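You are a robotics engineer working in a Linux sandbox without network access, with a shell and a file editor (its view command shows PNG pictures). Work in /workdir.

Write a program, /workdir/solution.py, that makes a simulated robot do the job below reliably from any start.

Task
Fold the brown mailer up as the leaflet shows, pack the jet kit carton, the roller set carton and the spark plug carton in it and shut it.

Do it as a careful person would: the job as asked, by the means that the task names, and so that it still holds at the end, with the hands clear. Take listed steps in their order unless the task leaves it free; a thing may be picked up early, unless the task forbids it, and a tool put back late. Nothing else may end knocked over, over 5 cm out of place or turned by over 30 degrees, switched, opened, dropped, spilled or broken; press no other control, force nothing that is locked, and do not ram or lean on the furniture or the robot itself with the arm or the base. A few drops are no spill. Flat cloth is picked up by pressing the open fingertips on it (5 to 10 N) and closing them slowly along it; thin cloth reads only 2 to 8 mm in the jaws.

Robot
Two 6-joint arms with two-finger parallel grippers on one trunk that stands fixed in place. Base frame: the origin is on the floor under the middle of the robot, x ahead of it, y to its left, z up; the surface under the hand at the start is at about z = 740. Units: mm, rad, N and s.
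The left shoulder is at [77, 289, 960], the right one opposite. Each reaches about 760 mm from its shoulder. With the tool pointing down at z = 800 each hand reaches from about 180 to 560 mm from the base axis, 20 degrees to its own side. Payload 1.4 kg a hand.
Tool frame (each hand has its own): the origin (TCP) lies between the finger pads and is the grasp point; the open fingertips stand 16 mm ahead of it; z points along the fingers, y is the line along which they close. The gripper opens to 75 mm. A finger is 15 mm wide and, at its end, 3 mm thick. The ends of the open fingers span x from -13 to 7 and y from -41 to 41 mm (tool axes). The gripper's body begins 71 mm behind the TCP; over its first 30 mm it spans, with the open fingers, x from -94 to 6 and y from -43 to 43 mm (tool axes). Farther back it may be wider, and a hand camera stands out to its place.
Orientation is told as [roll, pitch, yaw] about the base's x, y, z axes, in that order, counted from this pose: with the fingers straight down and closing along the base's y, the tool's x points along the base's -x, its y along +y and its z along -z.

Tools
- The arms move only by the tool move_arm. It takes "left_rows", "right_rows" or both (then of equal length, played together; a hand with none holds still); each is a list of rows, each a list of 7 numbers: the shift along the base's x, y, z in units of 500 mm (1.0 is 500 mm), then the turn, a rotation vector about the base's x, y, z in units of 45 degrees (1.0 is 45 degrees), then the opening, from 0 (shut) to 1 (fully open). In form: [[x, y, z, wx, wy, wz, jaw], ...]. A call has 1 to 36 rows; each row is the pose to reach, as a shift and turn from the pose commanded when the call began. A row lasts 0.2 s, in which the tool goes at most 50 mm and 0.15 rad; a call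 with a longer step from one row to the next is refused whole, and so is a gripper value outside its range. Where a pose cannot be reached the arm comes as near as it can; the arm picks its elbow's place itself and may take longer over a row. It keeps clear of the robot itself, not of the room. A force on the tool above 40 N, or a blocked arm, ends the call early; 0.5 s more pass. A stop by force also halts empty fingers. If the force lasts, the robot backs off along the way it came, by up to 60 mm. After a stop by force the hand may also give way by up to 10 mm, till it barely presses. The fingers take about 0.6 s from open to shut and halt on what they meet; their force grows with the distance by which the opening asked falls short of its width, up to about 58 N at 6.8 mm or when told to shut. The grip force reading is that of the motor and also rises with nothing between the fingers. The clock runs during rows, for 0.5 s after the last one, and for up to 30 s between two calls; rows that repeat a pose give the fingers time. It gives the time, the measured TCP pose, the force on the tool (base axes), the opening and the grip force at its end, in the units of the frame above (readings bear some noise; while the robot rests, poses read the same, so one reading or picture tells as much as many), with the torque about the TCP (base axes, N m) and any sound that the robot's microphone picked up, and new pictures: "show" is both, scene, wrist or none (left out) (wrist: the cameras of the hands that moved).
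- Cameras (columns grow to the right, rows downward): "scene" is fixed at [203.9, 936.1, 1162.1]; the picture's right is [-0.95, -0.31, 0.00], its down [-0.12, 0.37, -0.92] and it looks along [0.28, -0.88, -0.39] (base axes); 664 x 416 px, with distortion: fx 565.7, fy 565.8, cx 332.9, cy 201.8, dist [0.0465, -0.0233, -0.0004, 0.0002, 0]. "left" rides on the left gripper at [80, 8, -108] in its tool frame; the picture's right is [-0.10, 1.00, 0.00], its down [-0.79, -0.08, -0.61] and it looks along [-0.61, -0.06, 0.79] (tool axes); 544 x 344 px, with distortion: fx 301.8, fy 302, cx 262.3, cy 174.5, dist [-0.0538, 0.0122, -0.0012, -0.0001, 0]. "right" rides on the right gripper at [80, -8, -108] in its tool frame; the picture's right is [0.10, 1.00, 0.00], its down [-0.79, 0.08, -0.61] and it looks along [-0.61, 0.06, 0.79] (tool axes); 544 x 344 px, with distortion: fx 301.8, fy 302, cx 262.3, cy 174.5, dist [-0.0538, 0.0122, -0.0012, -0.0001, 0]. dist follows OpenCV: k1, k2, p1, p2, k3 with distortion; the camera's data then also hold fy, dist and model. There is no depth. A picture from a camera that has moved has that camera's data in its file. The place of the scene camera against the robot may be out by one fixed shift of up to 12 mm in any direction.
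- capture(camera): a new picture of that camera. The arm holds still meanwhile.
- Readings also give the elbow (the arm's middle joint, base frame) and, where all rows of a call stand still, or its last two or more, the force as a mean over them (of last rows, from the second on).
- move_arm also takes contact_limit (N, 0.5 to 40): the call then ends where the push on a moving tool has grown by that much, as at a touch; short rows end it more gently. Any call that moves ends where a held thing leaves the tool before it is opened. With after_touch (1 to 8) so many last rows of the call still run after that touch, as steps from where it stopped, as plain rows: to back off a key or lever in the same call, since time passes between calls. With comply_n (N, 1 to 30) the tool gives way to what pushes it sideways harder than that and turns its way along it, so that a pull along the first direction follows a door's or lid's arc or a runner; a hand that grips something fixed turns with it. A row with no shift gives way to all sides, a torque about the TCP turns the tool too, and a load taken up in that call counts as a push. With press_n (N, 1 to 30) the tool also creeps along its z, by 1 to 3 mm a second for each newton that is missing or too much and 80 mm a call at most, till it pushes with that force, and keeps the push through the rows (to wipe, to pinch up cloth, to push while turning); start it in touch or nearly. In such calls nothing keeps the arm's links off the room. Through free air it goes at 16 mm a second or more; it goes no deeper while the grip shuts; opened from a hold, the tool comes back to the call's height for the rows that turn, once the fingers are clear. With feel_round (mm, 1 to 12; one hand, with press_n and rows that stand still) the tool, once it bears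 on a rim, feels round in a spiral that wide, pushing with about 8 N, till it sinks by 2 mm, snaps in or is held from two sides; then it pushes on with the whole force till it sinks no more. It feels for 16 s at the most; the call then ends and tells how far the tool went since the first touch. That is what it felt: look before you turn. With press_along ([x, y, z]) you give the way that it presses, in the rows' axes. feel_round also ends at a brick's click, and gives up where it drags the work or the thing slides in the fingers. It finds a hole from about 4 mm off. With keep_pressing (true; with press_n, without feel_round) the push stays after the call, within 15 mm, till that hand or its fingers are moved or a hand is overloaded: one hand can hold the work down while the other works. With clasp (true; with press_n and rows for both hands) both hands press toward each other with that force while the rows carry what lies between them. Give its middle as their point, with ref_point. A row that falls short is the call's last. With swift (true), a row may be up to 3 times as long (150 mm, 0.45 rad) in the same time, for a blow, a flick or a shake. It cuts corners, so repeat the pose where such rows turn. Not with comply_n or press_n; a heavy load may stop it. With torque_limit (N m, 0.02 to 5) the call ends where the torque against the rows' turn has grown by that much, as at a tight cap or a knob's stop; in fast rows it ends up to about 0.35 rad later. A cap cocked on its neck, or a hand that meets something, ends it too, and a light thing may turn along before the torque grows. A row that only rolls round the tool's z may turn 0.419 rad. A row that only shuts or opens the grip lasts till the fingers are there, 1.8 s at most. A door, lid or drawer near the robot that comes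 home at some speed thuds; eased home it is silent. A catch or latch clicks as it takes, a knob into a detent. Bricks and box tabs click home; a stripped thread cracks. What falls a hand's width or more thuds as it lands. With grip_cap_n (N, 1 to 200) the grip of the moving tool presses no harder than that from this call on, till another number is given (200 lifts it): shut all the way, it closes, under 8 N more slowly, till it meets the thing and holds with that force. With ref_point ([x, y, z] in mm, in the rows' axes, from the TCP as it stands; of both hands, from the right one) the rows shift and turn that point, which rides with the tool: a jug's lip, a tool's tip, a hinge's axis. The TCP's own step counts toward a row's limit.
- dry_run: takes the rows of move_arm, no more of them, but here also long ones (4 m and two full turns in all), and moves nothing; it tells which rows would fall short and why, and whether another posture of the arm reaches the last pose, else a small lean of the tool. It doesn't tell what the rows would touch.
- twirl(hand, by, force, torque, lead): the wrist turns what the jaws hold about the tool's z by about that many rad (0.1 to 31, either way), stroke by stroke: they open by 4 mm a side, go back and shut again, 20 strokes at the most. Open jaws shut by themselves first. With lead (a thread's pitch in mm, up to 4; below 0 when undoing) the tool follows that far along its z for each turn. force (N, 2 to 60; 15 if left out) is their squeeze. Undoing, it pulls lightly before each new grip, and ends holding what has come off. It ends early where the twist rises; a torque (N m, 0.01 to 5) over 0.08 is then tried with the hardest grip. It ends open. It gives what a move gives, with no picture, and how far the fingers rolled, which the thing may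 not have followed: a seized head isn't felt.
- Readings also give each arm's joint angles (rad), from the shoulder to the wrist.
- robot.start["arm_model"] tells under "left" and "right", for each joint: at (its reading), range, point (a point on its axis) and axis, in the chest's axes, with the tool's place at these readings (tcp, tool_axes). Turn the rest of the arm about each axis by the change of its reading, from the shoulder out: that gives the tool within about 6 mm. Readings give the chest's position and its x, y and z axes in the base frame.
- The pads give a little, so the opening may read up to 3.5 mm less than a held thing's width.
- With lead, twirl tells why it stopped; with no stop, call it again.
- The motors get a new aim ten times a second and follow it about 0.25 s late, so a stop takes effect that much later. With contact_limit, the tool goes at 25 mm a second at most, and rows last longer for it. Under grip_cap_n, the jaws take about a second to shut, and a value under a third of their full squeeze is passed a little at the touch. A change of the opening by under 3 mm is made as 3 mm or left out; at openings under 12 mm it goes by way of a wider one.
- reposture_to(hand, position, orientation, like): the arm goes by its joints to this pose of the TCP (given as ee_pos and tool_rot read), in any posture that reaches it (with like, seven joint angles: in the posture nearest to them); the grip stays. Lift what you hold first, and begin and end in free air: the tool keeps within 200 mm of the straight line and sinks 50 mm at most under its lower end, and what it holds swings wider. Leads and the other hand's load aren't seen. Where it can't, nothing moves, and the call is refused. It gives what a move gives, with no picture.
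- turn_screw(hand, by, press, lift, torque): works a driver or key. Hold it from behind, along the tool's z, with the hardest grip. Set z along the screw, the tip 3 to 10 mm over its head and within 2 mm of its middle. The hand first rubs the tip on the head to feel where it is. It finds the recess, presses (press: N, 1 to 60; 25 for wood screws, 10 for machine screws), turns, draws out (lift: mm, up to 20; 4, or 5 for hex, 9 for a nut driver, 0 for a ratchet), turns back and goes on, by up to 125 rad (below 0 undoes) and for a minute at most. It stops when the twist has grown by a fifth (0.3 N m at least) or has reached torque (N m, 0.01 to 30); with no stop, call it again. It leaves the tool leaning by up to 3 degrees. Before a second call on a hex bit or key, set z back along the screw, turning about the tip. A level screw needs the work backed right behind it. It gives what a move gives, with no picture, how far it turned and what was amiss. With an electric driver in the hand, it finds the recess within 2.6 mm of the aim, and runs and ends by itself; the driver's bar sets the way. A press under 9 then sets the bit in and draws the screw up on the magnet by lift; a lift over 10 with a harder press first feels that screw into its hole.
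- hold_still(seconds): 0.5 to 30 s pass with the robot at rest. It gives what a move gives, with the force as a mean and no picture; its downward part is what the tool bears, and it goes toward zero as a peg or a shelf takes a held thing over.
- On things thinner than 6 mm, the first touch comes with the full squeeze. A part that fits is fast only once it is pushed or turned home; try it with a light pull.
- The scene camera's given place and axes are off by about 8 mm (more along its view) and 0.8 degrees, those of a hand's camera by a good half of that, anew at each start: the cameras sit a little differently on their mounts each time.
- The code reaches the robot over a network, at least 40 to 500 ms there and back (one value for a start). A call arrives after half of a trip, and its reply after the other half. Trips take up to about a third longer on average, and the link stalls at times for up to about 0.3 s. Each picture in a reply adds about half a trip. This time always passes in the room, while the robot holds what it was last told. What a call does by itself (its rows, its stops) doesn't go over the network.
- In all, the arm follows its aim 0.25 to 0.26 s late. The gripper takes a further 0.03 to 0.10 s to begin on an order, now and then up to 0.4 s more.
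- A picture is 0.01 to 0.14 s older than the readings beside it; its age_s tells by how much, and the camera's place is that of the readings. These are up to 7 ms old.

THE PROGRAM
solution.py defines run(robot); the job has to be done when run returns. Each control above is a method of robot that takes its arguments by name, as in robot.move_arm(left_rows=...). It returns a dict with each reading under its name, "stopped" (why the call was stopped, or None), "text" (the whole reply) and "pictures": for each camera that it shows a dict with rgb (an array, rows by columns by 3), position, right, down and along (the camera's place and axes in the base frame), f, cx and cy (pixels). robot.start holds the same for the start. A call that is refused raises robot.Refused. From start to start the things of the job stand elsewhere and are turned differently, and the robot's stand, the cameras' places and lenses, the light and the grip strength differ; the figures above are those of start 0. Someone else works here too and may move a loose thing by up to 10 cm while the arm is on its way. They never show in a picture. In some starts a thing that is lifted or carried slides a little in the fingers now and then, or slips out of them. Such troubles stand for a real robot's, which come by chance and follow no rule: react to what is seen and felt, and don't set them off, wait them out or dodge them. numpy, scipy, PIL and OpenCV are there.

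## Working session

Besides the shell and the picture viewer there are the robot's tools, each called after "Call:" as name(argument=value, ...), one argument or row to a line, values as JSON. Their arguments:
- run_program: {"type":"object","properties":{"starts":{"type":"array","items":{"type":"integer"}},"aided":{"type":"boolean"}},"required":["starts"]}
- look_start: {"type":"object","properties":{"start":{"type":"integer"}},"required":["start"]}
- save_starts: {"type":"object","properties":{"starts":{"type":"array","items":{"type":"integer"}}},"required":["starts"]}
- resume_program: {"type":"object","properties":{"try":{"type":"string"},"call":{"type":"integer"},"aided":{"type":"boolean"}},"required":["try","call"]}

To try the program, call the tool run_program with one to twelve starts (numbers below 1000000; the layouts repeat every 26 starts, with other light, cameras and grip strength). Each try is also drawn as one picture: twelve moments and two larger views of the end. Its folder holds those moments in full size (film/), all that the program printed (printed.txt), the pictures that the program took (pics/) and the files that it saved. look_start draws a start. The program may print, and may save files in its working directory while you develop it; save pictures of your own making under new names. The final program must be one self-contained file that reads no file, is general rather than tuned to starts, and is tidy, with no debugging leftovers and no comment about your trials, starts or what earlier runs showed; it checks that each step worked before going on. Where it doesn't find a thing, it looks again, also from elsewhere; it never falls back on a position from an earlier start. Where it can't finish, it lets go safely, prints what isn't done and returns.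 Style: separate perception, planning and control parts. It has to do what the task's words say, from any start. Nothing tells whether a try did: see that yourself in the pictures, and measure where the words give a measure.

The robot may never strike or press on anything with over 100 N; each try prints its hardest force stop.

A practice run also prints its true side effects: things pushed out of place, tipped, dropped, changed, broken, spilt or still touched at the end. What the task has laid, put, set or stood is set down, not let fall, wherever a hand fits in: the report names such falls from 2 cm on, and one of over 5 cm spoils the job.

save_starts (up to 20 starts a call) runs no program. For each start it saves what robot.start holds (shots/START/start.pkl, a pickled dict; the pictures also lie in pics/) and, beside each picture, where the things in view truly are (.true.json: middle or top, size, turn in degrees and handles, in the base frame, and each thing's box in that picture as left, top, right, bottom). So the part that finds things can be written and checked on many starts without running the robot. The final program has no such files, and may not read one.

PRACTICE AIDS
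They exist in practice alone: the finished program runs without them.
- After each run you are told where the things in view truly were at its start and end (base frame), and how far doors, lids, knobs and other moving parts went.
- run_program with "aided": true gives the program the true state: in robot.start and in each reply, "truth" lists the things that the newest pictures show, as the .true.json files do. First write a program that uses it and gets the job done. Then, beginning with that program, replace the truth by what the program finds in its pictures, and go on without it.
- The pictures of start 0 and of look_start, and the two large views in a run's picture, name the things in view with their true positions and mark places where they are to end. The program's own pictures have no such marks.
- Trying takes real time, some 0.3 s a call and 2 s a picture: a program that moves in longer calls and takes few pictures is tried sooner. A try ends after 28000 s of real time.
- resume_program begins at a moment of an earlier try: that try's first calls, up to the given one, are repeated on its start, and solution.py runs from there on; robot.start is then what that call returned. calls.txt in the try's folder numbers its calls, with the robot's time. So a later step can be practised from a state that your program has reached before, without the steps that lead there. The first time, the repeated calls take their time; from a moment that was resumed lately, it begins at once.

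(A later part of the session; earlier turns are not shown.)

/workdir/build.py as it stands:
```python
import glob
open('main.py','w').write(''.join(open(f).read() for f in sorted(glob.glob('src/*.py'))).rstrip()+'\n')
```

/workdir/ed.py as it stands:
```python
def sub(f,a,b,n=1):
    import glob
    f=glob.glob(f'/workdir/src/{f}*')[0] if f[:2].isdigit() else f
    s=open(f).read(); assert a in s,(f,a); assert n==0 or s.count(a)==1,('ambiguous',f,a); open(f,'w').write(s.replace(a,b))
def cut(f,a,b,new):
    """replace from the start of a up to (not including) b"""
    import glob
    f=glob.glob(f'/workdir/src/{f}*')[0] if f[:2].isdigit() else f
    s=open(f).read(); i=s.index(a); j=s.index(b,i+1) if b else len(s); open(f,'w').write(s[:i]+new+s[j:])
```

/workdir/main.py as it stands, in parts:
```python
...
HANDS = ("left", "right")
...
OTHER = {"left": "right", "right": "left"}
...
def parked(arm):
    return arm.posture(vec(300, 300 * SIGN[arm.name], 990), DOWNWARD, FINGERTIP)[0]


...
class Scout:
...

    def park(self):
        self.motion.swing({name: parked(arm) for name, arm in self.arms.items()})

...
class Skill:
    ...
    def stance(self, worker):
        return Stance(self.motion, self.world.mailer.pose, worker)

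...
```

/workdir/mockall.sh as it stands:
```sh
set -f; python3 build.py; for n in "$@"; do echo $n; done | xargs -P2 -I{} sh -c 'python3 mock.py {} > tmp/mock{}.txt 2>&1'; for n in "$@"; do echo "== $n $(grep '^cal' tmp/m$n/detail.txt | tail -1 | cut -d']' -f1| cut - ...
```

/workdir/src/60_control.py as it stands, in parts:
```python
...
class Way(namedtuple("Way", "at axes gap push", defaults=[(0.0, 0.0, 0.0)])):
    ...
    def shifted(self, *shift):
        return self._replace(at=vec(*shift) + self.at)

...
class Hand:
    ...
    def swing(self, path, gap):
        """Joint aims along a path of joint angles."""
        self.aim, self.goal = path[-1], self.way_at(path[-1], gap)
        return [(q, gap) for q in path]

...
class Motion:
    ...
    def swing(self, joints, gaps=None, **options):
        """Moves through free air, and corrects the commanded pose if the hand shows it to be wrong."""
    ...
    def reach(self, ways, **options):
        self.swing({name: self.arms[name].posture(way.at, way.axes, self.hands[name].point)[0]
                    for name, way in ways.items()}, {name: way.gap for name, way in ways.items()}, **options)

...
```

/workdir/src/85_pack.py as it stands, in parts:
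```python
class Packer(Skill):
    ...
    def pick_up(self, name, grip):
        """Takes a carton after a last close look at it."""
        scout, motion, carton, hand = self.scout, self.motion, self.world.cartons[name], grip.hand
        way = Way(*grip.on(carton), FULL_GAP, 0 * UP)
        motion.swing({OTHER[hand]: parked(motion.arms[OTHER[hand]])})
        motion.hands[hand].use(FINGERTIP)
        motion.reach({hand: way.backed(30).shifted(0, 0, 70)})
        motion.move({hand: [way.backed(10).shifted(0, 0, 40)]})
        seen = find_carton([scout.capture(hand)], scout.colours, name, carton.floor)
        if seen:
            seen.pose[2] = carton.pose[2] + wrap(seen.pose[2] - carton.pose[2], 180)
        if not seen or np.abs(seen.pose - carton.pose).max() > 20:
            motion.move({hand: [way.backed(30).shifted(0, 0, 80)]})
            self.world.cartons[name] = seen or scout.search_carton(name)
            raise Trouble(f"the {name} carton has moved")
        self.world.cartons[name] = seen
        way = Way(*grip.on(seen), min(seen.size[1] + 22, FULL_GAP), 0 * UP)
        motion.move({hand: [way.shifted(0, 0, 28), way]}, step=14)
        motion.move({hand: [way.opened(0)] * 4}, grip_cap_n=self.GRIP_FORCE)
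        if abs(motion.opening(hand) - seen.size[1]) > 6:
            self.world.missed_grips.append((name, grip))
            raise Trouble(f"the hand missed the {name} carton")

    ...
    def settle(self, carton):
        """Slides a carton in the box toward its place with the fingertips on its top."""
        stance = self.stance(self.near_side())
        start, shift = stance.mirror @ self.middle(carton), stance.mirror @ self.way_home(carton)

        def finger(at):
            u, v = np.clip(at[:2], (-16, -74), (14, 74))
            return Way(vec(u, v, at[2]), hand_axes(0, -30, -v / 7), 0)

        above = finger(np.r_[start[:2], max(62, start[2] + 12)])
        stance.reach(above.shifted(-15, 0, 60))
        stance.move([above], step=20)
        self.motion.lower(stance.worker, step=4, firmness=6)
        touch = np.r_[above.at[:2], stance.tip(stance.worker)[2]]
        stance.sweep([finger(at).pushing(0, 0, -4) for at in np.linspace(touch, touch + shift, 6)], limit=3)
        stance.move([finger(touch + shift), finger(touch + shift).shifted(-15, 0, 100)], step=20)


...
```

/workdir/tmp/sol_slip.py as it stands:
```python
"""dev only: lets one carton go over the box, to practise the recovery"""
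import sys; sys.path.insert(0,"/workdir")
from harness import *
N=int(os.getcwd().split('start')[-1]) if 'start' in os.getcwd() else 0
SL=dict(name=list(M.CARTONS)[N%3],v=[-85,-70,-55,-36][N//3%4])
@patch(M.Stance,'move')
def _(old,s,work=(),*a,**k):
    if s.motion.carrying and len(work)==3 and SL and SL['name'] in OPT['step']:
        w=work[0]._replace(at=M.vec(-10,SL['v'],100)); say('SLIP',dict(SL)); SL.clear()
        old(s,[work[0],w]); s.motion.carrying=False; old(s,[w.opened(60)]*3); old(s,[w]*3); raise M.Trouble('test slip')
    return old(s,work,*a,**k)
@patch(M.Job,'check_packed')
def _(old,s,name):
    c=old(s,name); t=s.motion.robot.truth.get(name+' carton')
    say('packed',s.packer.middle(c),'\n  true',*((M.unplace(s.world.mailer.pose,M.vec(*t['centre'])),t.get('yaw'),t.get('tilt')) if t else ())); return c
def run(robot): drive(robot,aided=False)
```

```bash
cd /workdir && sed -n '60,200p' mock.py | cut -c1-330
```

```text
            p,R=s.c[h]; r[h+'_ee_pos']=p; r[h+'_tool_rot']=Rotation.from_matrix(R@DOWNWARD).as_euler('xyz'); r[h+'_joint angles']=np.insert(q[h],2,0); tip=p+16*R[:,2]
            for k,c in s.C.items():
                if h not in s.held and gap[h]<1 and 'grip_cap_n' in kw and np.linalg.norm(tip-place(c.pose,6*UP))<30: s.held[h]=k
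            if h in s.held:
                c=s.C[s.held[h]]; s.C[c.name]=c._replace(pose=vec(*tip[:2],np.degrees(np.arctan2(R[1,1],R[0,1]))-90))
                if gap[h]>c.size[1]: del s.held[h]
                else: gap[h]=c.size[1]-1
            r[h+'_opening']=max(gap[h],2)
        r['time']+=.8+.2*N; r['truth']=s.truth(); s.r=r; return r
    def capture(s,camera):
        p=dict(s.start['pictures'][camera]); v=View(camera,dict(s.r,pictures={camera:p}))
        if camera!='scene': v.eye,v.axes=s.A[camera].camera(s.A[camera].joints(s.r))
        im=np.full_like(p['rgb'],40)
        def fill(P,col,hull=False):
            P=np.vstack([np.linspace(a,b,8) for a,b in zip(P,np.roll(P,-1,0))]); P=P[(P-v.eye)@v.axes[:,2]>10]
            if len(P)>2: x=(np.clip(v.project(P)[0],-3000,3000)*16).astype('i4'); cv2.fillPoly(im,[cv2.convexHull(x) if hull else x],col,cv2.LINE_AA,4)
        px=np.mgrid[0:im.shape[1]:4,0:im.shape[0]:4].T; G=v.on_plane(px,TABLE).reshape(px.shape[:2]+(3,))
        im[cv2.resize(((G[...,:2]@s.edge[:2]>s.edge[2])&(np.abs(G[...,:2]).max(-1)<900)).astype('u1'),im.shape[1::-1])>0]=110
        fill(place(s.m.pose,at_height(OUTLINE,3)),(170,140,100))
        for c,col in zip(s.C.values(),[(70,125,80),(50,85,170),(200,170,30)]): fill(c.corners(),col,True)
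        p['rgb']=im; return dict(s.r,pictures={camera:p},truth=s.truth(),text='')
    def hold_still(s,seconds): s.r['time']+=seconds; return s.r
    edge=vec(1,0,190)
def fake(cls,name,f):
    @H.patch(cls,name)
    def _(old,self,*a,**k):
        r=old(self,*a,**k); x=f(*a); assert name!='roll_side_wall' or old(self,*a,creased=True)
        if x: m.m.angle.update(x); A=m.m.angle; m.m.tilt=A['back wall']*(A['back wall']<35)
        return r
@H.patch(Hand,'follow')
def _(old,s,ways,step):
    rows=[]
    for w in ways:
        rows+=old(s,[w],step)
        miss=s.arm.inverse(w.at,w.axes,s.point,s.aim)[1]
        if miss>2: m.note(s.arm.name[0]+' ik',-miss)
    return rows
Skill.check_grip=lambda *a,**k:None
fake(WallFolder,'slide_blank',lambda *a:setattr(m.m,'pose',H.OPT['job'].world.mailer.pose.copy()))
fake(WallFolder,'start_front_wall',lambda:{'front wall':50,'back wall':13})
fake(WallFolder,'crease_front_wall',lambda t:{'front wall':87})
fake(WallFolder,'crease_back_ear',lambda s,t:{s+' back ear':90})
fake(WallFolder,'crease_front_ear',lambda s,t:{s+' front ear':85})
fake(WallFolder,'turn_back_wall',lambda:{'back wall':min(88,m.m.angle['back wall']+61)})
fake(WallFolder,'trim_back_wall',lambda c:{'back wall':30 if c<-20 else 88})
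fake(WallFolder,'start_side_wall',lambda s:{s+' outer wall':25})
fake(WallFolder,'roll_side_wall',lambda s,*a:{s+' outer wall':90,s+' wall top':90,s+' inner wall':90})
fake(LidCloser,'crease_tuck',lambda t:{'tuck':59})
fake(LidCloser,'crease_wing',lambda s,t:{s+' wing':95})
LidCloser.check_hold=lambda *a:None
fake(LidCloser,'crease_lid',lambda t:{'lid':15})
fake(Skill,'slide_box',lambda *a:setattr(m.m,'pose',H.OPT['job'].world.mailer.pose.copy()))
fake(LidCloser,'shut',lambda:{'tuck':89,'lid':91})
if __name__=='__main__':
    n=int(sys.argv[1]); Mock.edge={5:vec(.87,-.5,270),10:vec(.76,-.65,310),23:vec(.85,.52,150)}.get(n,Mock.edge)
    if os.environ.get('POSE'): M.working_pose=lambda *a:vec(*eval(os.environ['POSE']))
    m=Mock(n); os.makedirs(f'tmp/m{n}',exist_ok=True); os.chdir(f'tmp/m{n}'); os.system('rm -f *')
    H.drive(m,aided=True,upto=int(sys.argv[2]) if len(sys.argv)>2 else 99); os.system('rm -f *.pkl')
    by={}
    for (w,what),d in m.warn.items(): by.setdefault(w,[]).append(f'{what} {d}')
    for w,x in by.items(): print(' ',w,'; '.join(x))
```

```bash
cd /workdir && SKIP='crease_front_ear\|views_from' sh mockall.sh 0 10; grep -c . tmp/m0/detail.txt; grep -A6 "^# 10" tmp/m0/detail.txt | cut -c1-80; POSE='(353,-55,4)' SKIP='crease_front_ear\|views_from' sh mockall.sh 24
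```

```text
== 0 [385.   17.9   0.  g3 ALL DONE settle:2166 arms -36 settle:2167 arms -18 lower:1511 arms 9 settle:2171 arms -37
== 10 [395.3 -97.    6.6 g5 ALL DONE slide_blank:1787 arms 12 turn_back_wall:1925 l ik -5 turn_back_wall:1926 l ik -3 turn_back_wall:1929 l ik -3 settle:2166 arms -26 settle:2167 arms -10 settle:2171 arms -29 crease_wing:2286 l ik -11; r ik -6 crease_wing:2287 l ik -13 crease_wing:2290 l ik -13 crease_wing:2291 l ik -4 crease_wing:2284 r ik -12
50
# 10 pack the jet kit carton call 327 t 651.1999999999998
 look 338 ag1.00 (371 -0 0.0 t0) fw87 bw88 lfe85 lbe90 low90 lwt90 liw90 rfe85 r
grip jet kit Grip(hand='left', turn=0, pitch=30, offset=0) 45
 look 355 ag1.00 (371 -0 0.0 t0) fw87 bw88 lfe85 lbe90 low90 lwt90 liw90 rfe85 r
 look 381 ag1.00 (371 -0 0.0 t0) fw87 bw88 lfe85 lbe90 low90 lwt90 liw90 rfe85 r
 look 407 ag1.00 (371 -0 0.0 t0) fw87 bw88 lfe85 lbe90 low90 lwt90 liw90 rfe85 r
# 11 pack the roller set carton call 407 t 758.1999999999999
== 24 [352.2 -55.    4.  g6 ALL DONE lever:1812 r trunk 5; r ik -6 lever:1805 r ik -4; r trunk 5 lever:1806 r trunk 1 start_front_wall:1822 r trunk 7 crease_front_wall:1846 r ik -17; r trunk 5 crease_front_wall:1847 r ik -8 settle:2166 arms -33 settle:2167 arms -16 lower:1511 arms 10 settle:2171 arms -35
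```

```bash
cd /workdir && cat > tmp/e.py <<'E'
from ed import *
sub('70','''    def park(self):
        self.motion.swing({name: parked(arm) for name, arm in self.arms.items()})''','''    def park(self, hands=HANDS):
        self.motion.swing({name: parked(self.arms[name]) for name in hands})''')
sub('85','''        motion.swing({OTHER[hand]: parked(motion.arms[OTHER[hand]])})
''','''        scout.park([OTHER[hand]])
''')
sub('85','''        stance.reach(above.shifted(-15, 0, 60))
''','''        self.scout.park([stance.holder])
        stance.reach(above.shifted(-15, 0, 60))
''')
E
PYTHONPATH=. python3 tmp/e.py;  POSE='(351,-15,4)' SKIP='crease_front_ear\|views_from' sh mockall.sh 24 22
```

```text
== 24 [350.1 -15.    4.  g6 ALL DONE lever:1812 r trunk 5; r ik -8 lever:1805 r ik -6; r trunk 5 lever:1806 r ik -3; r trunk 2 start_front_wall:1822 r trunk 5 crease_front_wall:1846 r ik -18; r trunk 4 crease_front_wall:1847 r ik -11 crease_front_wall:1852 r trunk 7
== 22 [350.2 -15.    4.1 g4 ALL DONE lever:1812 r trunk 5; r ik -7 lever:1805 r ik -6; r trunk 5 lever:1806 r ik -3; r trunk 1 start_front_wall:1822 r trunk 5 crease_front_wall:1846 r ik -18; r trunk 4 crease_front_wall:1847 r ik -10 crease_front_wall:1852 r trunk 7
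```

```bash
cd /workdir && cp tmp/sol_slip.py solution.py && cat > tmp/mk.py <<'E'
import sys; sys.path.insert(0,'/workdir'); sys.argv=['mock.py','0','12']
import solution, runpy; runpy.run_path('/workdir/mock.py',run_name='__main__')
E
python3 tmp/mk.py | grep -v "front_ear\|views_from" | cut -c1-150; grep -A8 "^# 10" tmp/m0/detail.txt | cut -c1-80
```

```text
ALL DONE
t 855.7999999999996 calls 483 cpu 30 MB 208
# 10 pack the jet kit carton call 327 t 651.1999999999998
 look 338 ag1.00 (371 -0 0.0 t0) fw87 bw88 lfe85 lbe90 low90 lwt90 liw90 rfe85 r
grip jet kit Grip(hand='left', turn=0, pitch=30, offset=0) 45
SLIP {'name': 'jet kit', 'v': -85}
Trying again to pack the jet kit carton: test slip.
 look 356 ag1.00 (371 -0 0.0 t0) fw87 bw88 lfe85 lbe90 low90 lwt90 liw90 rfe85 r
 look 360 ag1.00 (371 -0 0.0 t0) fw87 bw88 lfe85 lbe90 low90 lwt90 liw90 rfe85 r
packed [-13.1  79.7  20. ] 
  true
```

Call:
run_program(
  starts=[308,334,336,326,251,245,340,243,265,270,283,237],
  aided=true,
)

```text
start 308: the program ran to its end; ended at 1062 s after 540 calls; force stops 0; side effects: order plug was dropped, not set down; spark plug carton was let fall 7 cm into its place; picture: runs/070_start308/film.png
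truly, at the start (base frame, mm): brown mailer middle [341.0, -11.0, 741.0], turned -71.0 degrees; jet kit carton middle [371.0, 304.0, 748.0], turned 23.0 degrees; brown mailer inside top [345.0, -10.0, 743.0], turned -71.0 degrees; roller set carton middle [452.0, -387.0, 749.0], turned 151.0 degrees; spark plug carton middle [329.0, -368.0, 750.0], turned -143.0 degrees; brown mailer left front ear middle [208.0, 78.0, 741.0], turned to -0.0 degrees (shut 90.0, open 0.0); brown mailer left outer wall middle [296.0, 121.0, 741.0], turned to 0.0 degrees (shut 90.0, open 0.0); brown mailer right front ear middle [291.0, -163.0, 741.0], turned to -0.0 degrees (shut 90.0, open 0.0); brown mailer right wall top middle [400.0, -181.0, 741.0], turned to 0.0 degrees (shut 90.0, open 0.0); brown mailer right inner wall middle [412.0, -218.0, 741.0], turned to 0.0 degrees (shut 90.0, open 0.0); brown mailer left wall top middle [283.0, 159.0, 741.0], turned to 0.0 degrees (shut 90.0, open 0.0); brown mailer right outer wall middle [387.0, -143.0, 741.0], turned to 0.0 degrees (shut 90.0, open 0.0); brown mailer front wall middle [249.0, -43.0, 741.0], turned to 0.0 degrees (shut 90.0, open 0.0); brown mailer left inner wall middle [270.0, 196.0, 741.0], turned to 0.0 degrees (shut 90.0, open 0.0); brown mailer left back ear middle [391.0, 141.0, 741.0], turned to 0.0 degrees (shut 90.0, open 0.0); brown mailer back wall middle [434.0, 21.0, 741.0], turned to -0.0 degrees (shut 90.0, open 0.0)
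truly, at the end (base frame, mm): brown mailer left wall top middle [360.0, 100.0, 815.0], turned to 84.8 degrees (shut 90.0, open 0.0); brown mailer right wall top middle [358.0, -100.0, 815.0], turned to 81.8 degrees (shut 90.0, open 0.0); brown mailer left front ear middle [325.0, 100.0, 777.0], turned to 89.7 degrees (shut 90.0, open 0.0); brown mailer left outer wall middle [360.0, 103.0, 778.0], turned to 89.7 degrees (shut 90.0, open 0.0); brown mailer right outer wall middle [358.0, -104.0, 778.0], turned to 89.7 degrees (shut 90.0, open 0.0); brown mailer left inner wall middle [360.0, 96.0, 779.0], turned to 94.6 degrees (shut 90.0, open 0.0); brown mailer right inner wall middle [358.0, -97.0, 779.0], turned to 97.6 degrees (shut 90.0, open 0.0); brown mailer left lid wing middle [361.0, 88.0, 785.0], turned to 98.1 degrees (shut 90.0, open 0.0); brown mailer right lid wing middle [359.0, -88.0, 785.0], turned to 98.6 degrees (shut 90.0, open 0.0); brown mailer lid middle [359.0, 0.0, 812.0], turned to 91.2 degrees (shut 90.0, open 0.0); brown mailer front wall middle [297.0, 0.0, 778.0], turned to 89.3 degrees (shut 90.0, open 0.0); brown mailer tuck flap middle [300.0, 0.0, 777.0], turned to 88.5 degrees (shut 90.0, open 0.0); brown mailer back wall middle [420.0, -1.0, 778.0], turned to 91.0 degrees (shut 90.0, open 0.0)
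truly, parts that move: brown mailer left front ear turns from 90 (shut) to 0 (open) degrees: -0 at the start, -27.9 to 153.1 on the way, 89.7 at the end; brown mailer left outer wall turns from 90 (shut) to 0 (open) degrees: 0 at the start, 0 to 90.4 on the way, 89.7 at the end; brown mailer right front ear turns from 90 (shut) to 0 (open) degrees: -0 at the start, -27.9 to 149 on the way, 89.6 at the end; brown mailer right wall top turns from 90 (shut) to 0 (open) degrees: 0 at the start, 0 to 99.3 on the way, 81.8 at the end; brown mailer right inner wall turns from 90 (shut) to 0 (open) degrees: 0 at the start, 0 to 100 on the way, 97.6 at the end; brown mailer left wall top turns from 90 (shut) to 0 (open) degrees: 0 at the start, 0 to 99.6 on the way, 84.8 at the end; brown mailer right outer wall turns from 90 (shut) to 0 (open) degrees: 0 at the start, 0 to 90.3 on the way, 89.7 at the end; brown mailer front wall turns from 90 (shut) to 0 (open) degrees: 0 at the start, 0 to 147 on the way, 89.3 at the end
ALL DONE
t 1062.4 calls 540 cpu 54 MB 253

start 334: the program ran to its end; ended at 1023 s after 547 calls; force stops 0; side effects: order rollers was dropped, not set down; roller set carton was let fall 7 cm into its place; picture: runs/070_start334/film.png
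truly, at the start (base frame, mm): brown mailer middle [341.0, -11.0, 741.0], turned -71.0 degrees; jet kit carton middle [371.0, 304.0, 748.0], turned 23.0 degrees; brown mailer inside top [345.0, -10.0, 743.0], turned -71.0 degrees; roller set carton middle [452.0, -387.0, 749.0], turned 151.0 degrees; spark plug carton middle [329.0, -368.0, 750.0], turned -143.0 degrees; brown mailer right front ear middle [291.0, -163.0, 741.0], turned to -0.0 degrees (shut 90.0, open 0.0); brown mailer right wall top middle [400.0, -181.0, 741.0], turned to 0.0 degrees (shut 90.0, open 0.0); brown mailer right inner wall middle [412.0, -218.0, 741.0], turned to 0.0 degrees (shut 90.0, open 0.0); brown mailer right outer wall middle [387.0, -143.0, 741.0], turned to 0.0 degrees (shut 90.0, open 0.0); brown mailer left front ear middle [208.0, 78.0, 741.0], turned to -0.0 degrees (shut 90.0, open 0.0); brown mailer left outer wall middle [296.0, 121.0, 741.0], turned to 0.0 degrees (shut 90.0, open 0.0); brown mailer front wall middle [249.0, -43.0, 741.0], turned to 0.0 degrees (shut 90.0, open 0.0); brown mailer left wall top middle [283.0, 159.0, 741.0], turned to 0.0 degrees (shut 90.0, open 0.0); brown mailer right back ear middle [474.0, -100.0, 741.0], turned to 0.0 degrees (shut 90.0, open 0.0); brown mailer left inner wall middle [270.0, 196.0, 741.0], turned to 0.0 degrees (shut 90.0, open 0.0); brown mailer left back ear middle [391.0, 141.0, 741.0], turned to 0.0 degrees (shut 90.0, open 0.0)
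truly, at the end (base frame, mm): brown mailer middle [370.0, -14.0, 741.0], turned -88.0 degrees; brown mailer right wall top middle [374.0, -115.0, 815.0], turned to 81.1 degrees (shut 90.0, open 0.0); brown mailer left wall top middle [366.0, 86.0, 815.0], turned to 82.6 degrees (shut 90.0, open 0.0); brown mailer right outer wall middle [374.0, -118.0, 778.0], turned to 89.7 degrees (shut 90.0, open 0.0); brown mailer right inner wall middle [374.0, -111.0, 780.0], turned to 98.2 degrees (shut 90.0, open 0.0); brown mailer right lid wing middle [375.0, -102.0, 785.0], turned to 98.0 degrees (shut 90.0, open 0.0); brown mailer left front ear middle [332.0, 84.0, 777.0], turned to 89.6 degrees (shut 90.0, open 0.0); brown mailer left outer wall middle [366.0, 89.0, 778.0], turned to 89.7 degrees (shut 90.0, open 0.0); brown mailer left inner wall middle [366.0, 82.0, 779.0], turned to 96.8 degrees (shut 90.0, open 0.0); brown mailer left lid wing middle [368.0, 75.0, 785.0], turned to 95.7 degrees (shut 90.0, open 0.0); brown mailer lid middle [370.0, -14.0, 812.0], turned to 91.4 degrees (shut 90.0, open 0.0); brown mailer front wall middle [308.0, -17.0, 778.0], turned to 89.3 degrees (shut 90.0, open 0.0); brown mailer tuck flap middle [311.0, -17.0, 777.0], turned to 88.3 degrees (shut 90.0, open 0.0); brown mailer back wall middle [431.0, -12.0, 778.0], turned to 90.8 degrees (shut 90.0, open 0.0)
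truly, parts that move: brown mailer right front ear turns from 90 (shut) to 0 (open) degrees: -0 at the start, -27.9 to 151 on the way, 89.6 at the end; brown mailer right wall top turns from 90 (shut) to 0 (open) degrees: 0 at the start, 0 to 99.2 on the way, 81.1 at the end; brown mailer right inner wall turns from 90 (shut) to 0 (open) degrees: 0 at the start, 0 to 99.9 on the way, 98.2 at the end; brown mailer right outer wall turns from 90 (shut) to 0 (open) degrees: 0 at the start, 0 to 90.3 on the way, 89.7 at the end; brown mailer left front ear turns from 90 (shut) to 0 (open) degrees: -0 at the start, -27.9 to 152.4 on the way, 89.6 at the end; brown mailer left outer wall turns from 90 (shut) to 0 (open) degrees: 0 at the start, 0 to 90.3 on the way, 89.7 at the end; brown mailer front wall turns from 90 (shut) to 0 (open) degrees: 0 at the start, 0 to 147.1 on the way, 89.3 at the end; brown mailer left wall top turns from 90 (shut) to 0 (open) degrees: 0 at the start, 0 to 99.6 on the way, 82.6 at the end
ALL DONE
t 1023.2 calls 547 cpu 49 MB 250

start 336: the program ran to its end; ended at 1188 s after 590 calls; force stops 0; side effects: order jets was dropped, not set down; jet kit carton was let fall 9 cm into its place; picture: runs/070_start336/film.png
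truly, at the start (base frame, mm): brown mailer middle [322.0, 21.0, 741.0], turned -55.0 degrees; jet kit carton middle [279.0, 358.0, 748.0], turned -135.0 degrees; brown mailer inside top [325.0, 23.0, 743.0], turned -55.0 degrees; roller set carton middle [411.0, -330.0, 749.0], turned -63.0 degrees; spark plug carton middle [257.0, -317.0, 750.0], turned 74.0 degrees; brown mailer left back ear middle [329.0, 181.0, 741.0], turned to 0.0 degrees (shut 90.0, open 0.0); brown mailer left outer wall middle [242.0, 136.0, 741.0], turned to 0.0 degrees (shut 90.0, open 0.0); brown mailer back wall middle [403.0, 77.0, 741.0], turned to -0.0 degrees (shut 90.0, open 0.0); brown mailer left wall top middle [220.0, 169.0, 741.0], turned to 0.0 degrees (shut 90.0, open 0.0); brown mailer left inner wall middle [197.0, 201.0, 741.0], turned to 0.0 degrees (shut 90.0, open 0.0); brown mailer left lid wing middle [414.0, 230.0, 741.0], turned to 0.0 degrees (shut 90.0, open 0.0); brown mailer front wall middle [242.0, -34.0, 741.0], turned to 0.0 degrees (shut 90.0, open 0.0); brown mailer right front ear middle [315.0, -139.0, 741.0], turned to -0.0 degrees (shut 90.0, open 0.0); brown mailer lid middle [482.0, 132.0, 741.0], turned to -0.0 degrees (shut 90.0, open 0.0); brown mailer right back ear middle [474.0, -29.0, 741.0], turned to 0.0 degrees (shut 90.0, open 0.0); brown mailer right outer wall middle [402.0, -94.0, 741.0], turned to 0.0 degrees (shut 90.0, open 0.0)
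truly, at the end (base frame, mm): brown mailer left wall top middle [373.0, 102.0, 815.0], turned to 81.9 degrees (shut 90.0, open 0.0); brown mailer right wall top middle [368.0, -99.0, 815.0], turned to 80.9 degrees (shut 90.0, open 0.0); brown mailer left front ear middle [339.0, 102.0, 777.0], turned to 89.7 degrees (shut 90.0, open 0.0); brown mailer left outer wall middle [373.0, 105.0, 778.0], turned to 89.7 degrees (shut 90.0, open 0.0); brown mailer right outer wall middle [368.0, -102.0, 778.0], turned to 89.7 degrees (shut 90.0, open 0.0); brown mailer left inner wall middle [373.0, 98.0, 779.0], turned to 97.5 degrees (shut 90.0, open 0.0); brown mailer left lid wing middle [374.0, 89.0, 785.0], turned to 98.5 degrees (shut 90.0, open 0.0); brown mailer right inner wall middle [368.0, -95.0, 780.0], turned to 98.5 degrees (shut 90.0, open 0.0); brown mailer right lid wing middle [370.0, -87.0, 785.0], turned to 98.0 degrees (shut 90.0, open 0.0); brown mailer lid middle [371.0, 1.0, 812.0], turned to 91.2 degrees (shut 90.0, open 0.0); brown mailer front wall middle [309.0, 3.0, 778.0], turned to 89.4 degrees (shut 90.0, open 0.0); brown mailer tuck flap middle [312.0, 3.0, 777.0], turned to 88.4 degrees (shut 90.0, open 0.0); brown mailer back wall middle [431.0, 0.0, 778.0], turned to 91.0 degrees (shut 90.0, open 0.0)
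truly, parts that move: brown mailer left back ear turns from 90 (shut) to 0 (open) degrees: 0 at the start, -0.9 to 162.3 on the way, 89.6 at the end; brown mailer left outer wall turns from 90 (shut) to 0 (open) degrees: 0 at the start, 0 to 90.3 on the way, 89.7 at the end; brown mailer back wall turns from 90 (shut) to 0 (open) degrees: -0 at the start, -0 to 91.6 on the way, 91 at the end; brown mailer left wall top turns from 90 (shut) to 0 (open) degrees: 0 at the start, 0 to 99.4 on the way, 81.9 at the end; brown mailer left inner wall turns from 90 (shut) to 0 (open) degrees: 0 at the start, 0 to 109.8 on the way, 97.5 at the end; brown mailer left lid wing turns from 90 (shut) to 0 (open) degrees: 0 at the start, 0 to 166.7 on the way, 98.5 at the end; brown mailer front wall turns from 90 (shut) to 0 (open) degrees: 0 at the start, 0 to 147.1 on the way, 89.4 at the end; brown mailer right front ear turns from 90 (shut) to 0 (open) degrees: -0 at the start, -27.9 to 150.9 on the way, 89.6 at the end
ALL DONE
t 1188.4 calls 590 cpu 56 MB 251

start 326: the program ran to its end; ended at 1194 s after 571 calls; force stops 0; side effects: order plug was dropped, not set down; spark plug carton was let fall 8 cm into its place; picture: runs/070_start326/film.png
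truly, at the start (base frame, mm): brown mailer middle [302.0, 62.0, 741.0], turned -115.0 degrees; jet kit carton middle [305.0, 448.0, 748.0], turned -37.0 degrees; brown mailer inside top [306.0, 60.0, 743.0], turned -115.0 degrees; roller set carton middle [411.0, -316.0, 749.0], turned -15.0 degrees; spark plug carton middle [271.0, -278.0, 750.0], turned 59.0 degrees; brown mailer left outer wall middle [362.0, 188.0, 741.0], turned to 0.0 degrees (shut 90.0, open 0.0); brown mailer right back ear middle [334.0, -95.0, 741.0], turned to 0.0 degrees (shut 90.0, open 0.0); brown mailer left wall top middle [379.0, 224.0, 741.0], turned to 0.0 degrees (shut 90.0, open 0.0); brown mailer right wall top middle [225.0, -101.0, 741.0], turned to 0.0 degrees (shut 90.0, open 0.0); brown mailer right outer wall middle [242.0, -65.0, 741.0], turned to 0.0 degrees (shut 90.0, open 0.0); brown mailer left back ear middle [444.0, 135.0, 741.0], turned to 0.0 degrees (shut 90.0, open 0.0); brown mailer left inner wall middle [396.0, 259.0, 741.0], turned to 0.0 degrees (shut 90.0, open 0.0); brown mailer left front ear middle [270.0, 218.0, 741.0], turned to -0.0 degrees (shut 90.0, open 0.0); brown mailer right inner wall middle [208.0, -136.0, 741.0], turned to 0.0 degrees (shut 90.0, open 0.0); brown mailer right lid wing middle [426.0, -130.0, 741.0], turned to 0.0 degrees (shut 90.0, open 0.0); brown mailer back wall middle [391.0, 19.0, 741.0], turned to -0.0 degrees (shut 90.0, open 0.0)
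truly, at the end (base frame, mm): brown mailer left wall top middle [359.0, 102.0, 815.0], turned to 80.8 degrees (shut 90.0, open 0.0); brown mailer right wall top middle [365.0, -98.0, 815.0], turned to 81.8 degrees (shut 90.0, open 0.0); brown mailer left front ear middle [325.0, 101.0, 777.0], turned to 89.6 degrees (shut 90.0, open 0.0); brown mailer left outer wall middle [359.0, 105.0, 778.0], turned to 89.7 degrees (shut 90.0, open 0.0); brown mailer left inner wall middle [359.0, 98.0, 780.0], turned to 98.5 degrees (shut 90.0, open 0.0); brown mailer left lid wing middle [361.0, 90.0, 785.0], turned to 97.3 degrees (shut 90.0, open 0.0); brown mailer right outer wall middle [365.0, -102.0, 778.0], turned to 89.7 degrees (shut 90.0, open 0.0); brown mailer right inner wall middle [365.0, -94.0, 780.0], turned to 97.6 degrees (shut 90.0, open 0.0); brown mailer right lid wing middle [366.0, -86.0, 785.0], turned to 97.9 degrees (shut 90.0, open 0.0); brown mailer lid middle [362.0, 2.0, 812.0], turned to 91.3 degrees (shut 90.0, open 0.0); brown mailer front wall middle [300.0, 0.0, 778.0], turned to 89.3 degrees (shut 90.0, open 0.0); brown mailer tuck flap middle [303.0, 0.0, 777.0], turned to 88.4 degrees (shut 90.0, open 0.0); brown mailer back wall middle [423.0, 4.0, 778.0], turned to 90.9 degrees (shut 90.0, open 0.0)
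truly, parts that move: brown mailer left outer wall turns from 90 (shut) to 0 (open) degrees: 0 at the start, 0 to 90.4 on the way, 89.7 at the end; brown mailer right back ear turns from 90 (shut) to 0 (open) degrees: 0 at the start, -0.5 to 164.4 on the way, 89.6 at the end; brown mailer left wall top turns from 90 (shut) to 0 (open) degrees: 0 at the start, 0 to 99.4 on the way, 80.8 at the end; brown mailer right wall top turns from 90 (shut) to 0 (open) degrees: 0 at the start, 0 to 99.4 on the way, 81.8 at the end; brown mailer right outer wall turns from 90 (shut) to 0 (open) degrees: 0 at the start, 0 to 90.4 on the way, 89.7 at the end; brown mailer left back ear turns from 90 (shut) to 0 (open) degrees: 0 at the start, 0 to 166 on the way, 89.6 at the end; brown mailer left inner wall turns from 90 (shut) to 0 (open) degrees: 0 at the start, 0 to 108.8 on the way, 98.5 at the end; brown mailer left front ear turns from 90 (shut) to 0 (open) degrees: -0 at the start, -27.9 to 149.2 on the way, 89.6 at the end
ALL DONE
t 1193.6 calls 571 cpu 56 MB 252

start 251: the program ran to its end; ended at 1114 s after 566 calls; force stops 0; side effects: order plug was dropped, not set down; spark plug carton was let fall 7 cm into its place; picture: runs/070_start251/film.png
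truly, at the start (base frame, mm): brown mailer middle [382.0, -27.0, 741.0], turned -110.0 degrees; jet kit carton middle [361.0, 304.0, 748.0], turned -107.0 degrees; brown mailer inside top [386.0, -28.0, 743.0], turned -110.0 degrees; roller set carton middle [482.0, -363.0, 749.0], turned -48.0 degrees; spark plug carton middle [316.0, -407.0, 750.0], turned 142.0 degrees; brown mailer right inner wall middle [308.0, -233.0, 741.0], turned to 0.0 degrees (shut 90.0, open 0.0); brown mailer right wall top middle [321.0, -196.0, 741.0], turned to 0.0 degrees (shut 90.0, open 0.0); brown mailer right outer wall middle [335.0, -159.0, 741.0], turned to 0.0 degrees (shut 90.0, open 0.0); brown mailer right back ear middle [430.0, -180.0, 741.0], turned to 0.0 degrees (shut 90.0, open 0.0); brown mailer front wall middle [290.0, 6.0, 741.0], turned to 0.0 degrees (shut 90.0, open 0.0); brown mailer left front ear middle [334.0, 126.0, 741.0], turned to -0.0 degrees (shut 90.0, open 0.0); brown mailer right front ear middle [248.0, -114.0, 741.0], turned to -0.0 degrees (shut 90.0, open 0.0); brown mailer left outer wall middle [430.0, 105.0, 741.0], turned to 0.0 degrees (shut 90.0, open 0.0); brown mailer right lid wing middle [525.0, -205.0, 741.0], turned to 0.0 degrees (shut 90.0, open 0.0); brown mailer left wall top middle [443.0, 142.0, 741.0], turned to 0.0 degrees (shut 90.0, open 0.0); brown mailer back wall middle [475.0, -60.0, 741.0], turned to -0.0 degrees (shut 90.0, open 0.0)
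truly, at the end (base frame, mm): brown mailer left wall top middle [373.0, 111.0, 815.0], turned to 81.3 degrees (shut 90.0, open 0.0); brown mailer right wall top middle [373.0, -90.0, 815.0], turned to 81.8 degrees (shut 90.0, open 0.0); brown mailer left front ear middle [339.0, 111.0, 777.0], turned to 89.6 degrees (shut 90.0, open 0.0); brown mailer left outer wall middle [373.0, 114.0, 778.0], turned to 89.7 degrees (shut 90.0, open 0.0); brown mailer left inner wall middle [373.0, 107.0, 780.0], turned to 98.0 degrees (shut 90.0, open 0.0); brown mailer left lid wing middle [374.0, 99.0, 785.0], turned to 98.1 degrees (shut 90.0, open 0.0); brown mailer right front ear middle [338.0, -89.0, 777.0], turned to 89.6 degrees (shut 90.0, open 0.0); brown mailer right outer wall middle [373.0, -93.0, 778.0], turned to 89.7 degrees (shut 90.0, open 0.0); brown mailer right inner wall middle [373.0, -86.0, 780.0], turned to 97.6 degrees (shut 90.0, open 0.0); brown mailer right lid wing middle [374.0, -78.0, 785.0], turned to 97.6 degrees (shut 90.0, open 0.0); brown mailer lid middle [373.0, 11.0, 812.0], turned to 91.2 degrees (shut 90.0, open 0.0); brown mailer front wall middle [311.0, 11.0, 778.0], turned to 89.3 degrees (shut 90.0, open 0.0); brown mailer tuck flap middle [314.0, 11.0, 777.0], turned to 88.5 degrees (shut 90.0, open 0.0); brown mailer back wall middle [434.0, 10.0, 778.0], turned to 91.0 degrees (shut 90.0, open 0.0)
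truly, parts that move: brown mailer right inner wall turns from 90 (shut) to 0 (open) degrees: 0 at the start, 0 to 110.1 on the way, 97.6 at the end; brown mailer right wall top turns from 90 (shut) to 0 (open) degrees: 0 at the start, 0 to 99.3 on the way, 81.8 at the end; brown mailer right outer wall turns from 90 (shut) to 0 (open) degrees: 0 at the start, 0 to 90.4 on the way, 89.7 at the end; brown mailer right back ear turns from 90 (shut) to 0 (open) degrees: 0 at the start, -0.6 to 162.6 on the way, 89.6 at the end; brown mailer front wall turns from 90 (shut) to 0 (open) degrees: 0 at the start, 0 to 147.2 on the way, 89.3 at the end; brown mailer left front ear turns from 90 (shut) to 0 (open) degrees: -0 at the start, -27.9 to 148.8 on the way, 89.6 at the end; brown mailer right front ear turns from 90 (shut) to 0 (open) degrees: -0 at the start, -27.9 to 148.6 on the way, 89.6 at the end; brown mailer left outer wall turns from 90 (shut) to 0 (open) degrees: 0 at the start, 0 to 90.3 on the way, 89.7 at the end
ALL DONE
t 1114.2 calls 566 cpu 54 MB 252

start 245: the program ran to its end; ended at 1252 s after 542 calls; force stops 0; side effects: none; picture: runs/070_start245/film.png
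truly, at the start (base frame, mm): brown mailer middle [351.0, 20.0, 741.0], turned -118.0 degrees; jet kit carton middle [415.0, 333.0, 748.0], turned 96.0 degrees; brown mailer inside top [354.0, 18.0, 743.0], turned -118.0 degrees; roller set carton middle [379.0, -321.0, 749.0], turned -178.0 degrees; brown mailer front wall middle [265.0, 67.0, 741.0], turned to 0.0 degrees (shut 90.0, open 0.0); brown mailer right back ear middle [375.0, -138.0, 741.0], turned to 0.0 degrees (shut 90.0, open 0.0); brown mailer right inner wall middle [246.0, -172.0, 741.0], turned to 0.0 degrees (shut 90.0, open 0.0); brown mailer left front ear middle [326.0, 179.0, 741.0], turned to -0.0 degrees (shut 90.0, open 0.0); brown mailer right wall top middle [265.0, -138.0, 741.0], turned to 0.0 degrees (shut 90.0, open 0.0); brown mailer left outer wall middle [417.0, 143.0, 741.0], turned to 0.0 degrees (shut 90.0, open 0.0); brown mailer right outer wall middle [284.0, -103.0, 741.0], turned to 0.0 degrees (shut 90.0, open 0.0); brown mailer right lid wing middle [465.0, -177.0, 741.0], turned to 0.0 degrees (shut 90.0, open 0.0); brown mailer left wall top middle [436.0, 179.0, 741.0], turned to 0.0 degrees (shut 90.0, open 0.0); brown mailer back wall middle [437.0, -26.0, 741.0], turned to -0.0 degrees (shut 90.0, open 0.0); brown mailer left back ear middle [496.0, 87.0, 741.0], turned to 0.0 degrees (shut 90.0, open 0.0); brown mailer right front ear middle [205.0, -46.0, 741.0], turned to -0.0 degrees (shut 90.0, open 0.0)
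truly, at the end (base frame, mm): brown mailer left wall top middle [362.0, 101.0, 815.0], turned to 86.1 degrees (shut 90.0, open 0.0); brown mailer right wall top middle [364.0, -99.0, 815.0], turned to 81.5 degrees (shut 90.0, open 0.0); brown mailer left front ear middle [327.0, 101.0, 777.0], turned to 89.7 degrees (shut 90.0, open 0.0); brown mailer left outer wall middle [362.0, 105.0, 778.0], turned to 89.6 degrees (shut 90.0, open 0.0); brown mailer right outer wall middle [364.0, -102.0, 778.0], turned to 89.7 degrees (shut 90.0, open 0.0); brown mailer left inner wall middle [362.0, 97.0, 779.0], turned to 93.4 degrees (shut 90.0, open 0.0); brown mailer left lid wing middle [363.0, 89.0, 785.0], turned to 99.0 degrees (shut 90.0, open 0.0); brown mailer right inner wall middle [364.0, -95.0, 780.0], turned to 97.9 degrees (shut 90.0, open 0.0); brown mailer right lid wing middle [365.0, -87.0, 785.0], turned to 98.3 degrees (shut 90.0, open 0.0); brown mailer lid middle [363.0, 1.0, 812.0], turned to 91.3 degrees (shut 90.0, open 0.0); brown mailer front wall middle [301.0, 0.0, 778.0], turned to 89.4 degrees (shut 90.0, open 0.0); brown mailer tuck flap middle [304.0, 0.0, 777.0], turned to 88.3 degrees (shut 90.0, open 0.0); brown mailer back wall middle [424.0, 2.0, 778.0], turned to 90.9 degrees (shut 90.0, open 0.0)
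truly, parts that move: brown mailer front wall turns from 90 (shut) to 0 (open) degrees: 0 at the start, 0 to 147.1 on the way, 89.4 at the end; brown mailer right back ear turns from 90 (shut) to 0 (open) degrees: 0 at the start, -0.3 to 161.5 on the way, 89.6 at the end; brown mailer right inner wall turns from 90 (shut) to 0 (open) degrees: 0 at the start, 0 to 110.9 on the way, 97.9 at the end; brown mailer left front ear turns from 90 (shut) to 0 (open) degrees: -0 at the start, -27.9 to 153.2 on the way, 89.7 at the end; brown mailer right wall top turns from 90 (shut) to 0 (open) degrees: 0 at the start, 0 to 99.2 on the way, 81.5 at the end; brown mailer left outer wall turns from 90 (shut) to 0 (open) degrees: 0 at the start, 0 to 90.3 on the way, 89.6 at the end; brown mailer right outer wall turns from 90 (shut) to 0 (open) degrees: 0 at the start, 0 to 90.4 on the way, 89.7 at the end; brown mailer right lid wing turns from 90 (shut) to 0 (open) degrees: 0 at the start, 0 to 166.4 on the way, 98.3 at the end
ALL DONE
t 1252.0 calls 542 cpu 55 MB 250

start 340: the program ran to its end; ended at 1389 s after 643 calls; force stops 0; side effects: order rollers was dropped, not set down; roller set carton was let fall 8 cm into its place; picture: runs/070_start340/film.png
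truly, at the start (base frame, mm): brown mailer middle [306.0, 158.0, 741.0], turned -70.0 degrees; jet kit carton middle [351.0, 485.0, 748.0], turned -101.0 degrees; brown mailer inside top [309.0, 159.0, 743.0], turned -70.0 degrees; roller set carton middle [490.0, -228.0, 749.0], turned 68.0 degrees; spark plug carton middle [300.0, -173.0, 750.0], turned -156.0 degrees; brown mailer back wall middle [398.0, 192.0, 741.0], turned to -0.0 degrees (shut 90.0, open 0.0); brown mailer left outer wall middle [257.0, 289.0, 741.0], turned to 0.0 degrees (shut 90.0, open 0.0); brown mailer left back ear middle [352.0, 311.0, 741.0], turned to 0.0 degrees (shut 90.0, open 0.0); brown mailer left wall top middle [244.0, 327.0, 741.0], turned to 0.0 degrees (shut 90.0, open 0.0); brown mailer front wall middle [214.0, 124.0, 741.0], turned to 0.0 degrees (shut 90.0, open 0.0); brown mailer left front ear middle [171.0, 244.0, 741.0], turned to -0.0 degrees (shut 90.0, open 0.0); brown mailer right front ear middle [259.0, 5.0, 741.0], turned to -0.0 degrees (shut 90.0, open 0.0); brown mailer left inner wall middle [230.0, 363.0, 741.0], turned to 0.0 degrees (shut 90.0, open 0.0); brown mailer lid middle [488.0, 225.0, 741.0], turned to -0.0 degrees (shut 90.0, open 0.0); brown mailer left lid wing middle [447.0, 337.0, 741.0], turned to 0.0 degrees (shut 90.0, open 0.0); brown mailer right wall top middle [368.0, -11.0, 741.0], turned to 0.0 degrees (shut 90.0, open 0.0)
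truly, at the end (base frame, mm): brown mailer left wall top middle [375.0, 105.0, 815.0], turned to 80.9 degrees (shut 90.0, open 0.0); brown mailer right wall top middle [377.0, -96.0, 815.0], turned to 81.9 degrees (shut 90.0, open 0.0); brown mailer left front ear middle [341.0, 104.0, 777.0], turned to 89.6 degrees (shut 90.0, open 0.0); brown mailer left outer wall middle [375.0, 108.0, 778.0], turned to 89.7 degrees (shut 90.0, open 0.0); brown mailer left inner wall middle [375.0, 101.0, 780.0], turned to 98.5 degrees (shut 90.0, open 0.0); brown mailer left lid wing middle [376.0, 93.0, 785.0], turned to 97.6 degrees (shut 90.0, open 0.0); brown mailer right outer wall middle [377.0, -99.0, 778.0], turned to 89.7 degrees (shut 90.0, open 0.0); brown mailer right inner wall middle [377.0, -92.0, 779.0], turned to 97.5 degrees (shut 90.0, open 0.0); brown mailer right lid wing middle [378.0, -83.0, 785.0], turned to 99.0 degrees (shut 90.0, open 0.0); brown mailer lid middle [376.0, 5.0, 812.0], turned to 91.2 degrees (shut 90.0, open 0.0); brown mailer front wall middle [314.0, 4.0, 778.0], turned to 89.3 degrees (shut 90.0, open 0.0); brown mailer tuck flap middle [317.0, 4.0, 777.0], turned to 88.5 degrees (shut 90.0, open 0.0); brown mailer back wall middle [437.0, 5.0, 778.0], turned to 91.0 degrees (shut 90.0, open 0.0)
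truly, parts that move: brown mailer back wall turns from 90 (shut) to 0 (open) degrees: -0 at the start, -0 to 91.1 on the way, 91 at the end; brown mailer left outer wall turns from 90 (shut) to 0 (open) degrees: 0 at the start, 0 to 90.3 on the way, 89.7 at the end; brown mailer left back ear turns from 90 (shut) to 0 (open) degrees: 0 at the start, 0 to 159.3 on the way, 90 at the end; brown mailer left wall top turns from 90 (shut) to 0 (open) degrees: 0 at the start, 0 to 99.5 on the way, 80.9 at the end; brown mailer front wall turns from 90 (shut) to 0 (open) degrees: 0 at the start, 0 to 147 on the way, 89.3 at the end; brown mailer left front ear turns from 90 (shut) to 0 (open) degrees: -0 at the start, -27.9 to 149.7 on the way, 89.6 at the end; brown mailer right front ear turns from 90 (shut) to 0 (open) degrees: -0 at the start, -27.9 to 149.1 on the way, 89.6 at the end; brown mailer left inner wall turns from 90 (shut) to 0 (open) degrees: 0 at the start, 0 to 111.1 on the way, 98.5 at the end
ALL DONE
t 1389.0 calls 643 cpu 59 MB 251

start 243: the program ran to its end; ended at 1489 s after 757 calls; force stops 0; side effects: order jets was dropped, not set down; jet kit carton was let fall 8 cm into its place; picture: runs/070_start243/film.png
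truly, at the start (base frame, mm): brown mailer middle [327.0, 144.0, 741.0], turned -121.0 degrees; jet kit carton middle [300.0, 447.0, 748.0], turned 141.0 degrees; brown mailer inside top [331.0, 142.0, 743.0], turned -121.0 degrees; roller set carton middle [396.0, -222.0, 749.0], turned -117.0 degrees; spark plug carton middle [232.0, -219.0, 750.0], turned -122.0 degrees; brown mailer right wall top middle [235.0, -10.0, 741.0], turned to 0.0 degrees (shut 90.0, open 0.0); brown mailer right outer wall middle [255.0, 24.0, 741.0], turned to 0.0 degrees (shut 90.0, open 0.0); brown mailer right inner wall middle [215.0, -44.0, 741.0], turned to 0.0 degrees (shut 90.0, open 0.0); brown mailer right back ear middle [345.0, -15.0, 741.0], turned to 0.0 degrees (shut 90.0, open 0.0); brown mailer left front ear middle [310.0, 303.0, 741.0], turned to -0.0 degrees (shut 90.0, open 0.0); brown mailer left outer wall middle [400.0, 264.0, 741.0], turned to 0.0 degrees (shut 90.0, open 0.0); brown mailer front wall middle [244.0, 194.0, 741.0], turned to 0.0 degrees (shut 90.0, open 0.0); brown mailer left wall top middle [420.0, 298.0, 741.0], turned to 0.0 degrees (shut 90.0, open 0.0); brown mailer right front ear middle [179.0, 84.0, 741.0], turned to -0.0 degrees (shut 90.0, open 0.0); brown mailer left inner wall middle [440.0, 332.0, 741.0], turned to 0.0 degrees (shut 90.0, open 0.0); brown mailer left back ear middle [476.0, 204.0, 741.0], turned to 0.0 degrees (shut 90.0, open 0.0)
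truly, at the end (base frame, mm): brown mailer middle [408.0, 75.0, 741.0], turned -63.0 degrees; jet kit carton middle [368.0, 127.0, 751.0], turned -154.0 degrees; roller set carton middle [430.0, 30.0, 752.0], turned -152.0 degrees; brown mailer left wall top middle [362.0, 164.0, 815.0], turned to 83.1 degrees (shut 90.0, open 0.0); brown mailer right wall top middle [454.0, -14.0, 815.0], turned to 83.0 degrees (shut 90.0, open 0.0); brown mailer left lid wing middle [366.0, 153.0, 797.0], turned to 98.8 degrees (shut 90.0, open 0.0); brown mailer right lid wing middle [447.0, -4.0, 797.0], turned to 97.5 degrees (shut 90.0, open 0.0); brown mailer lid middle [410.0, 76.0, 824.0], turned to 81.4 degrees (shut 90.0, open 0.0); brown mailer left front ear middle [332.0, 149.0, 777.0], turned to 89.5 degrees (shut 90.0, open 0.0); brown mailer tuck flap middle [357.0, 49.0, 800.0], turned to 96.7 degrees (shut 90.0, open 0.0); brown mailer right front ear middle [423.0, -29.0, 777.0], turned to 89.6 degrees (shut 90.0, open 0.0); brown mailer left inner wall middle [364.0, 161.0, 779.0], turned to 96.3 degrees (shut 90.0, open 0.0); brown mailer left outer wall middle [361.0, 167.0, 778.0], turned to 89.7 degrees (shut 90.0, open 0.0); brown mailer right inner wall middle [452.0, -10.0, 779.0], turned to 96.4 degrees (shut 90.0, open 0.0); brown mailer right outer wall middle [455.0, -17.0, 778.0], turned to 89.7 degrees (shut 90.0, open 0.0); brown mailer front wall middle [353.0, 47.0, 778.0], turned to 89.1 degrees (shut 90.0, open 0.0)
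truly, parts that move: brown mailer right wall top turns from 90 (shut) to 0 (open) degrees: 0 at the start, 0 to 99.2 on the way, 83 at the end; brown mailer right outer wall turns from 90 (shut) to 0 (open) degrees: 0 at the start, 0 to 90.4 on the way, 89.7 at the end; brown mailer right inner wall turns from 90 (shut) to 0 (open) degrees: 0 at the start, 0 to 109.1 on the way, 96.4 at the end; brown mailer right back ear turns from 90 (shut) to 0 (open) degrees: 0 at the start, 0 to 165.3 on the way, 89.6 at the end; brown mailer left front ear turns from 90 (shut) to 0 (open) degrees: -0 at the start, -27.9 to 148.4 on the way, 89.5 at the end; brown mailer left outer wall turns from 90 (shut) to 0 (open) degrees: 0 at the start, 0 to 90.4 on the way, 89.7 at the end; brown mailer front wall turns from 90 (shut) to 0 (open) degrees: 0 at the start, 0 to 147.2 on the way, 89.1 at the end; brown mailer left wall top turns from 90 (shut) to 0 (open) degrees: 0 at the start, 0 to 99.7 on the way, 83.1 at the end
TROUBLE 17 shut the lid the lid does not stay shut
t 1488.6 calls 757 cpu 92 MB 259

start 265: the program ran to its end; ended at 1332 s after 604 calls; force stops 0; side effects: order rollers was dropped, not set down; roller set carton was let fall 9 cm into its place; picture: runs/070_start265/film.png
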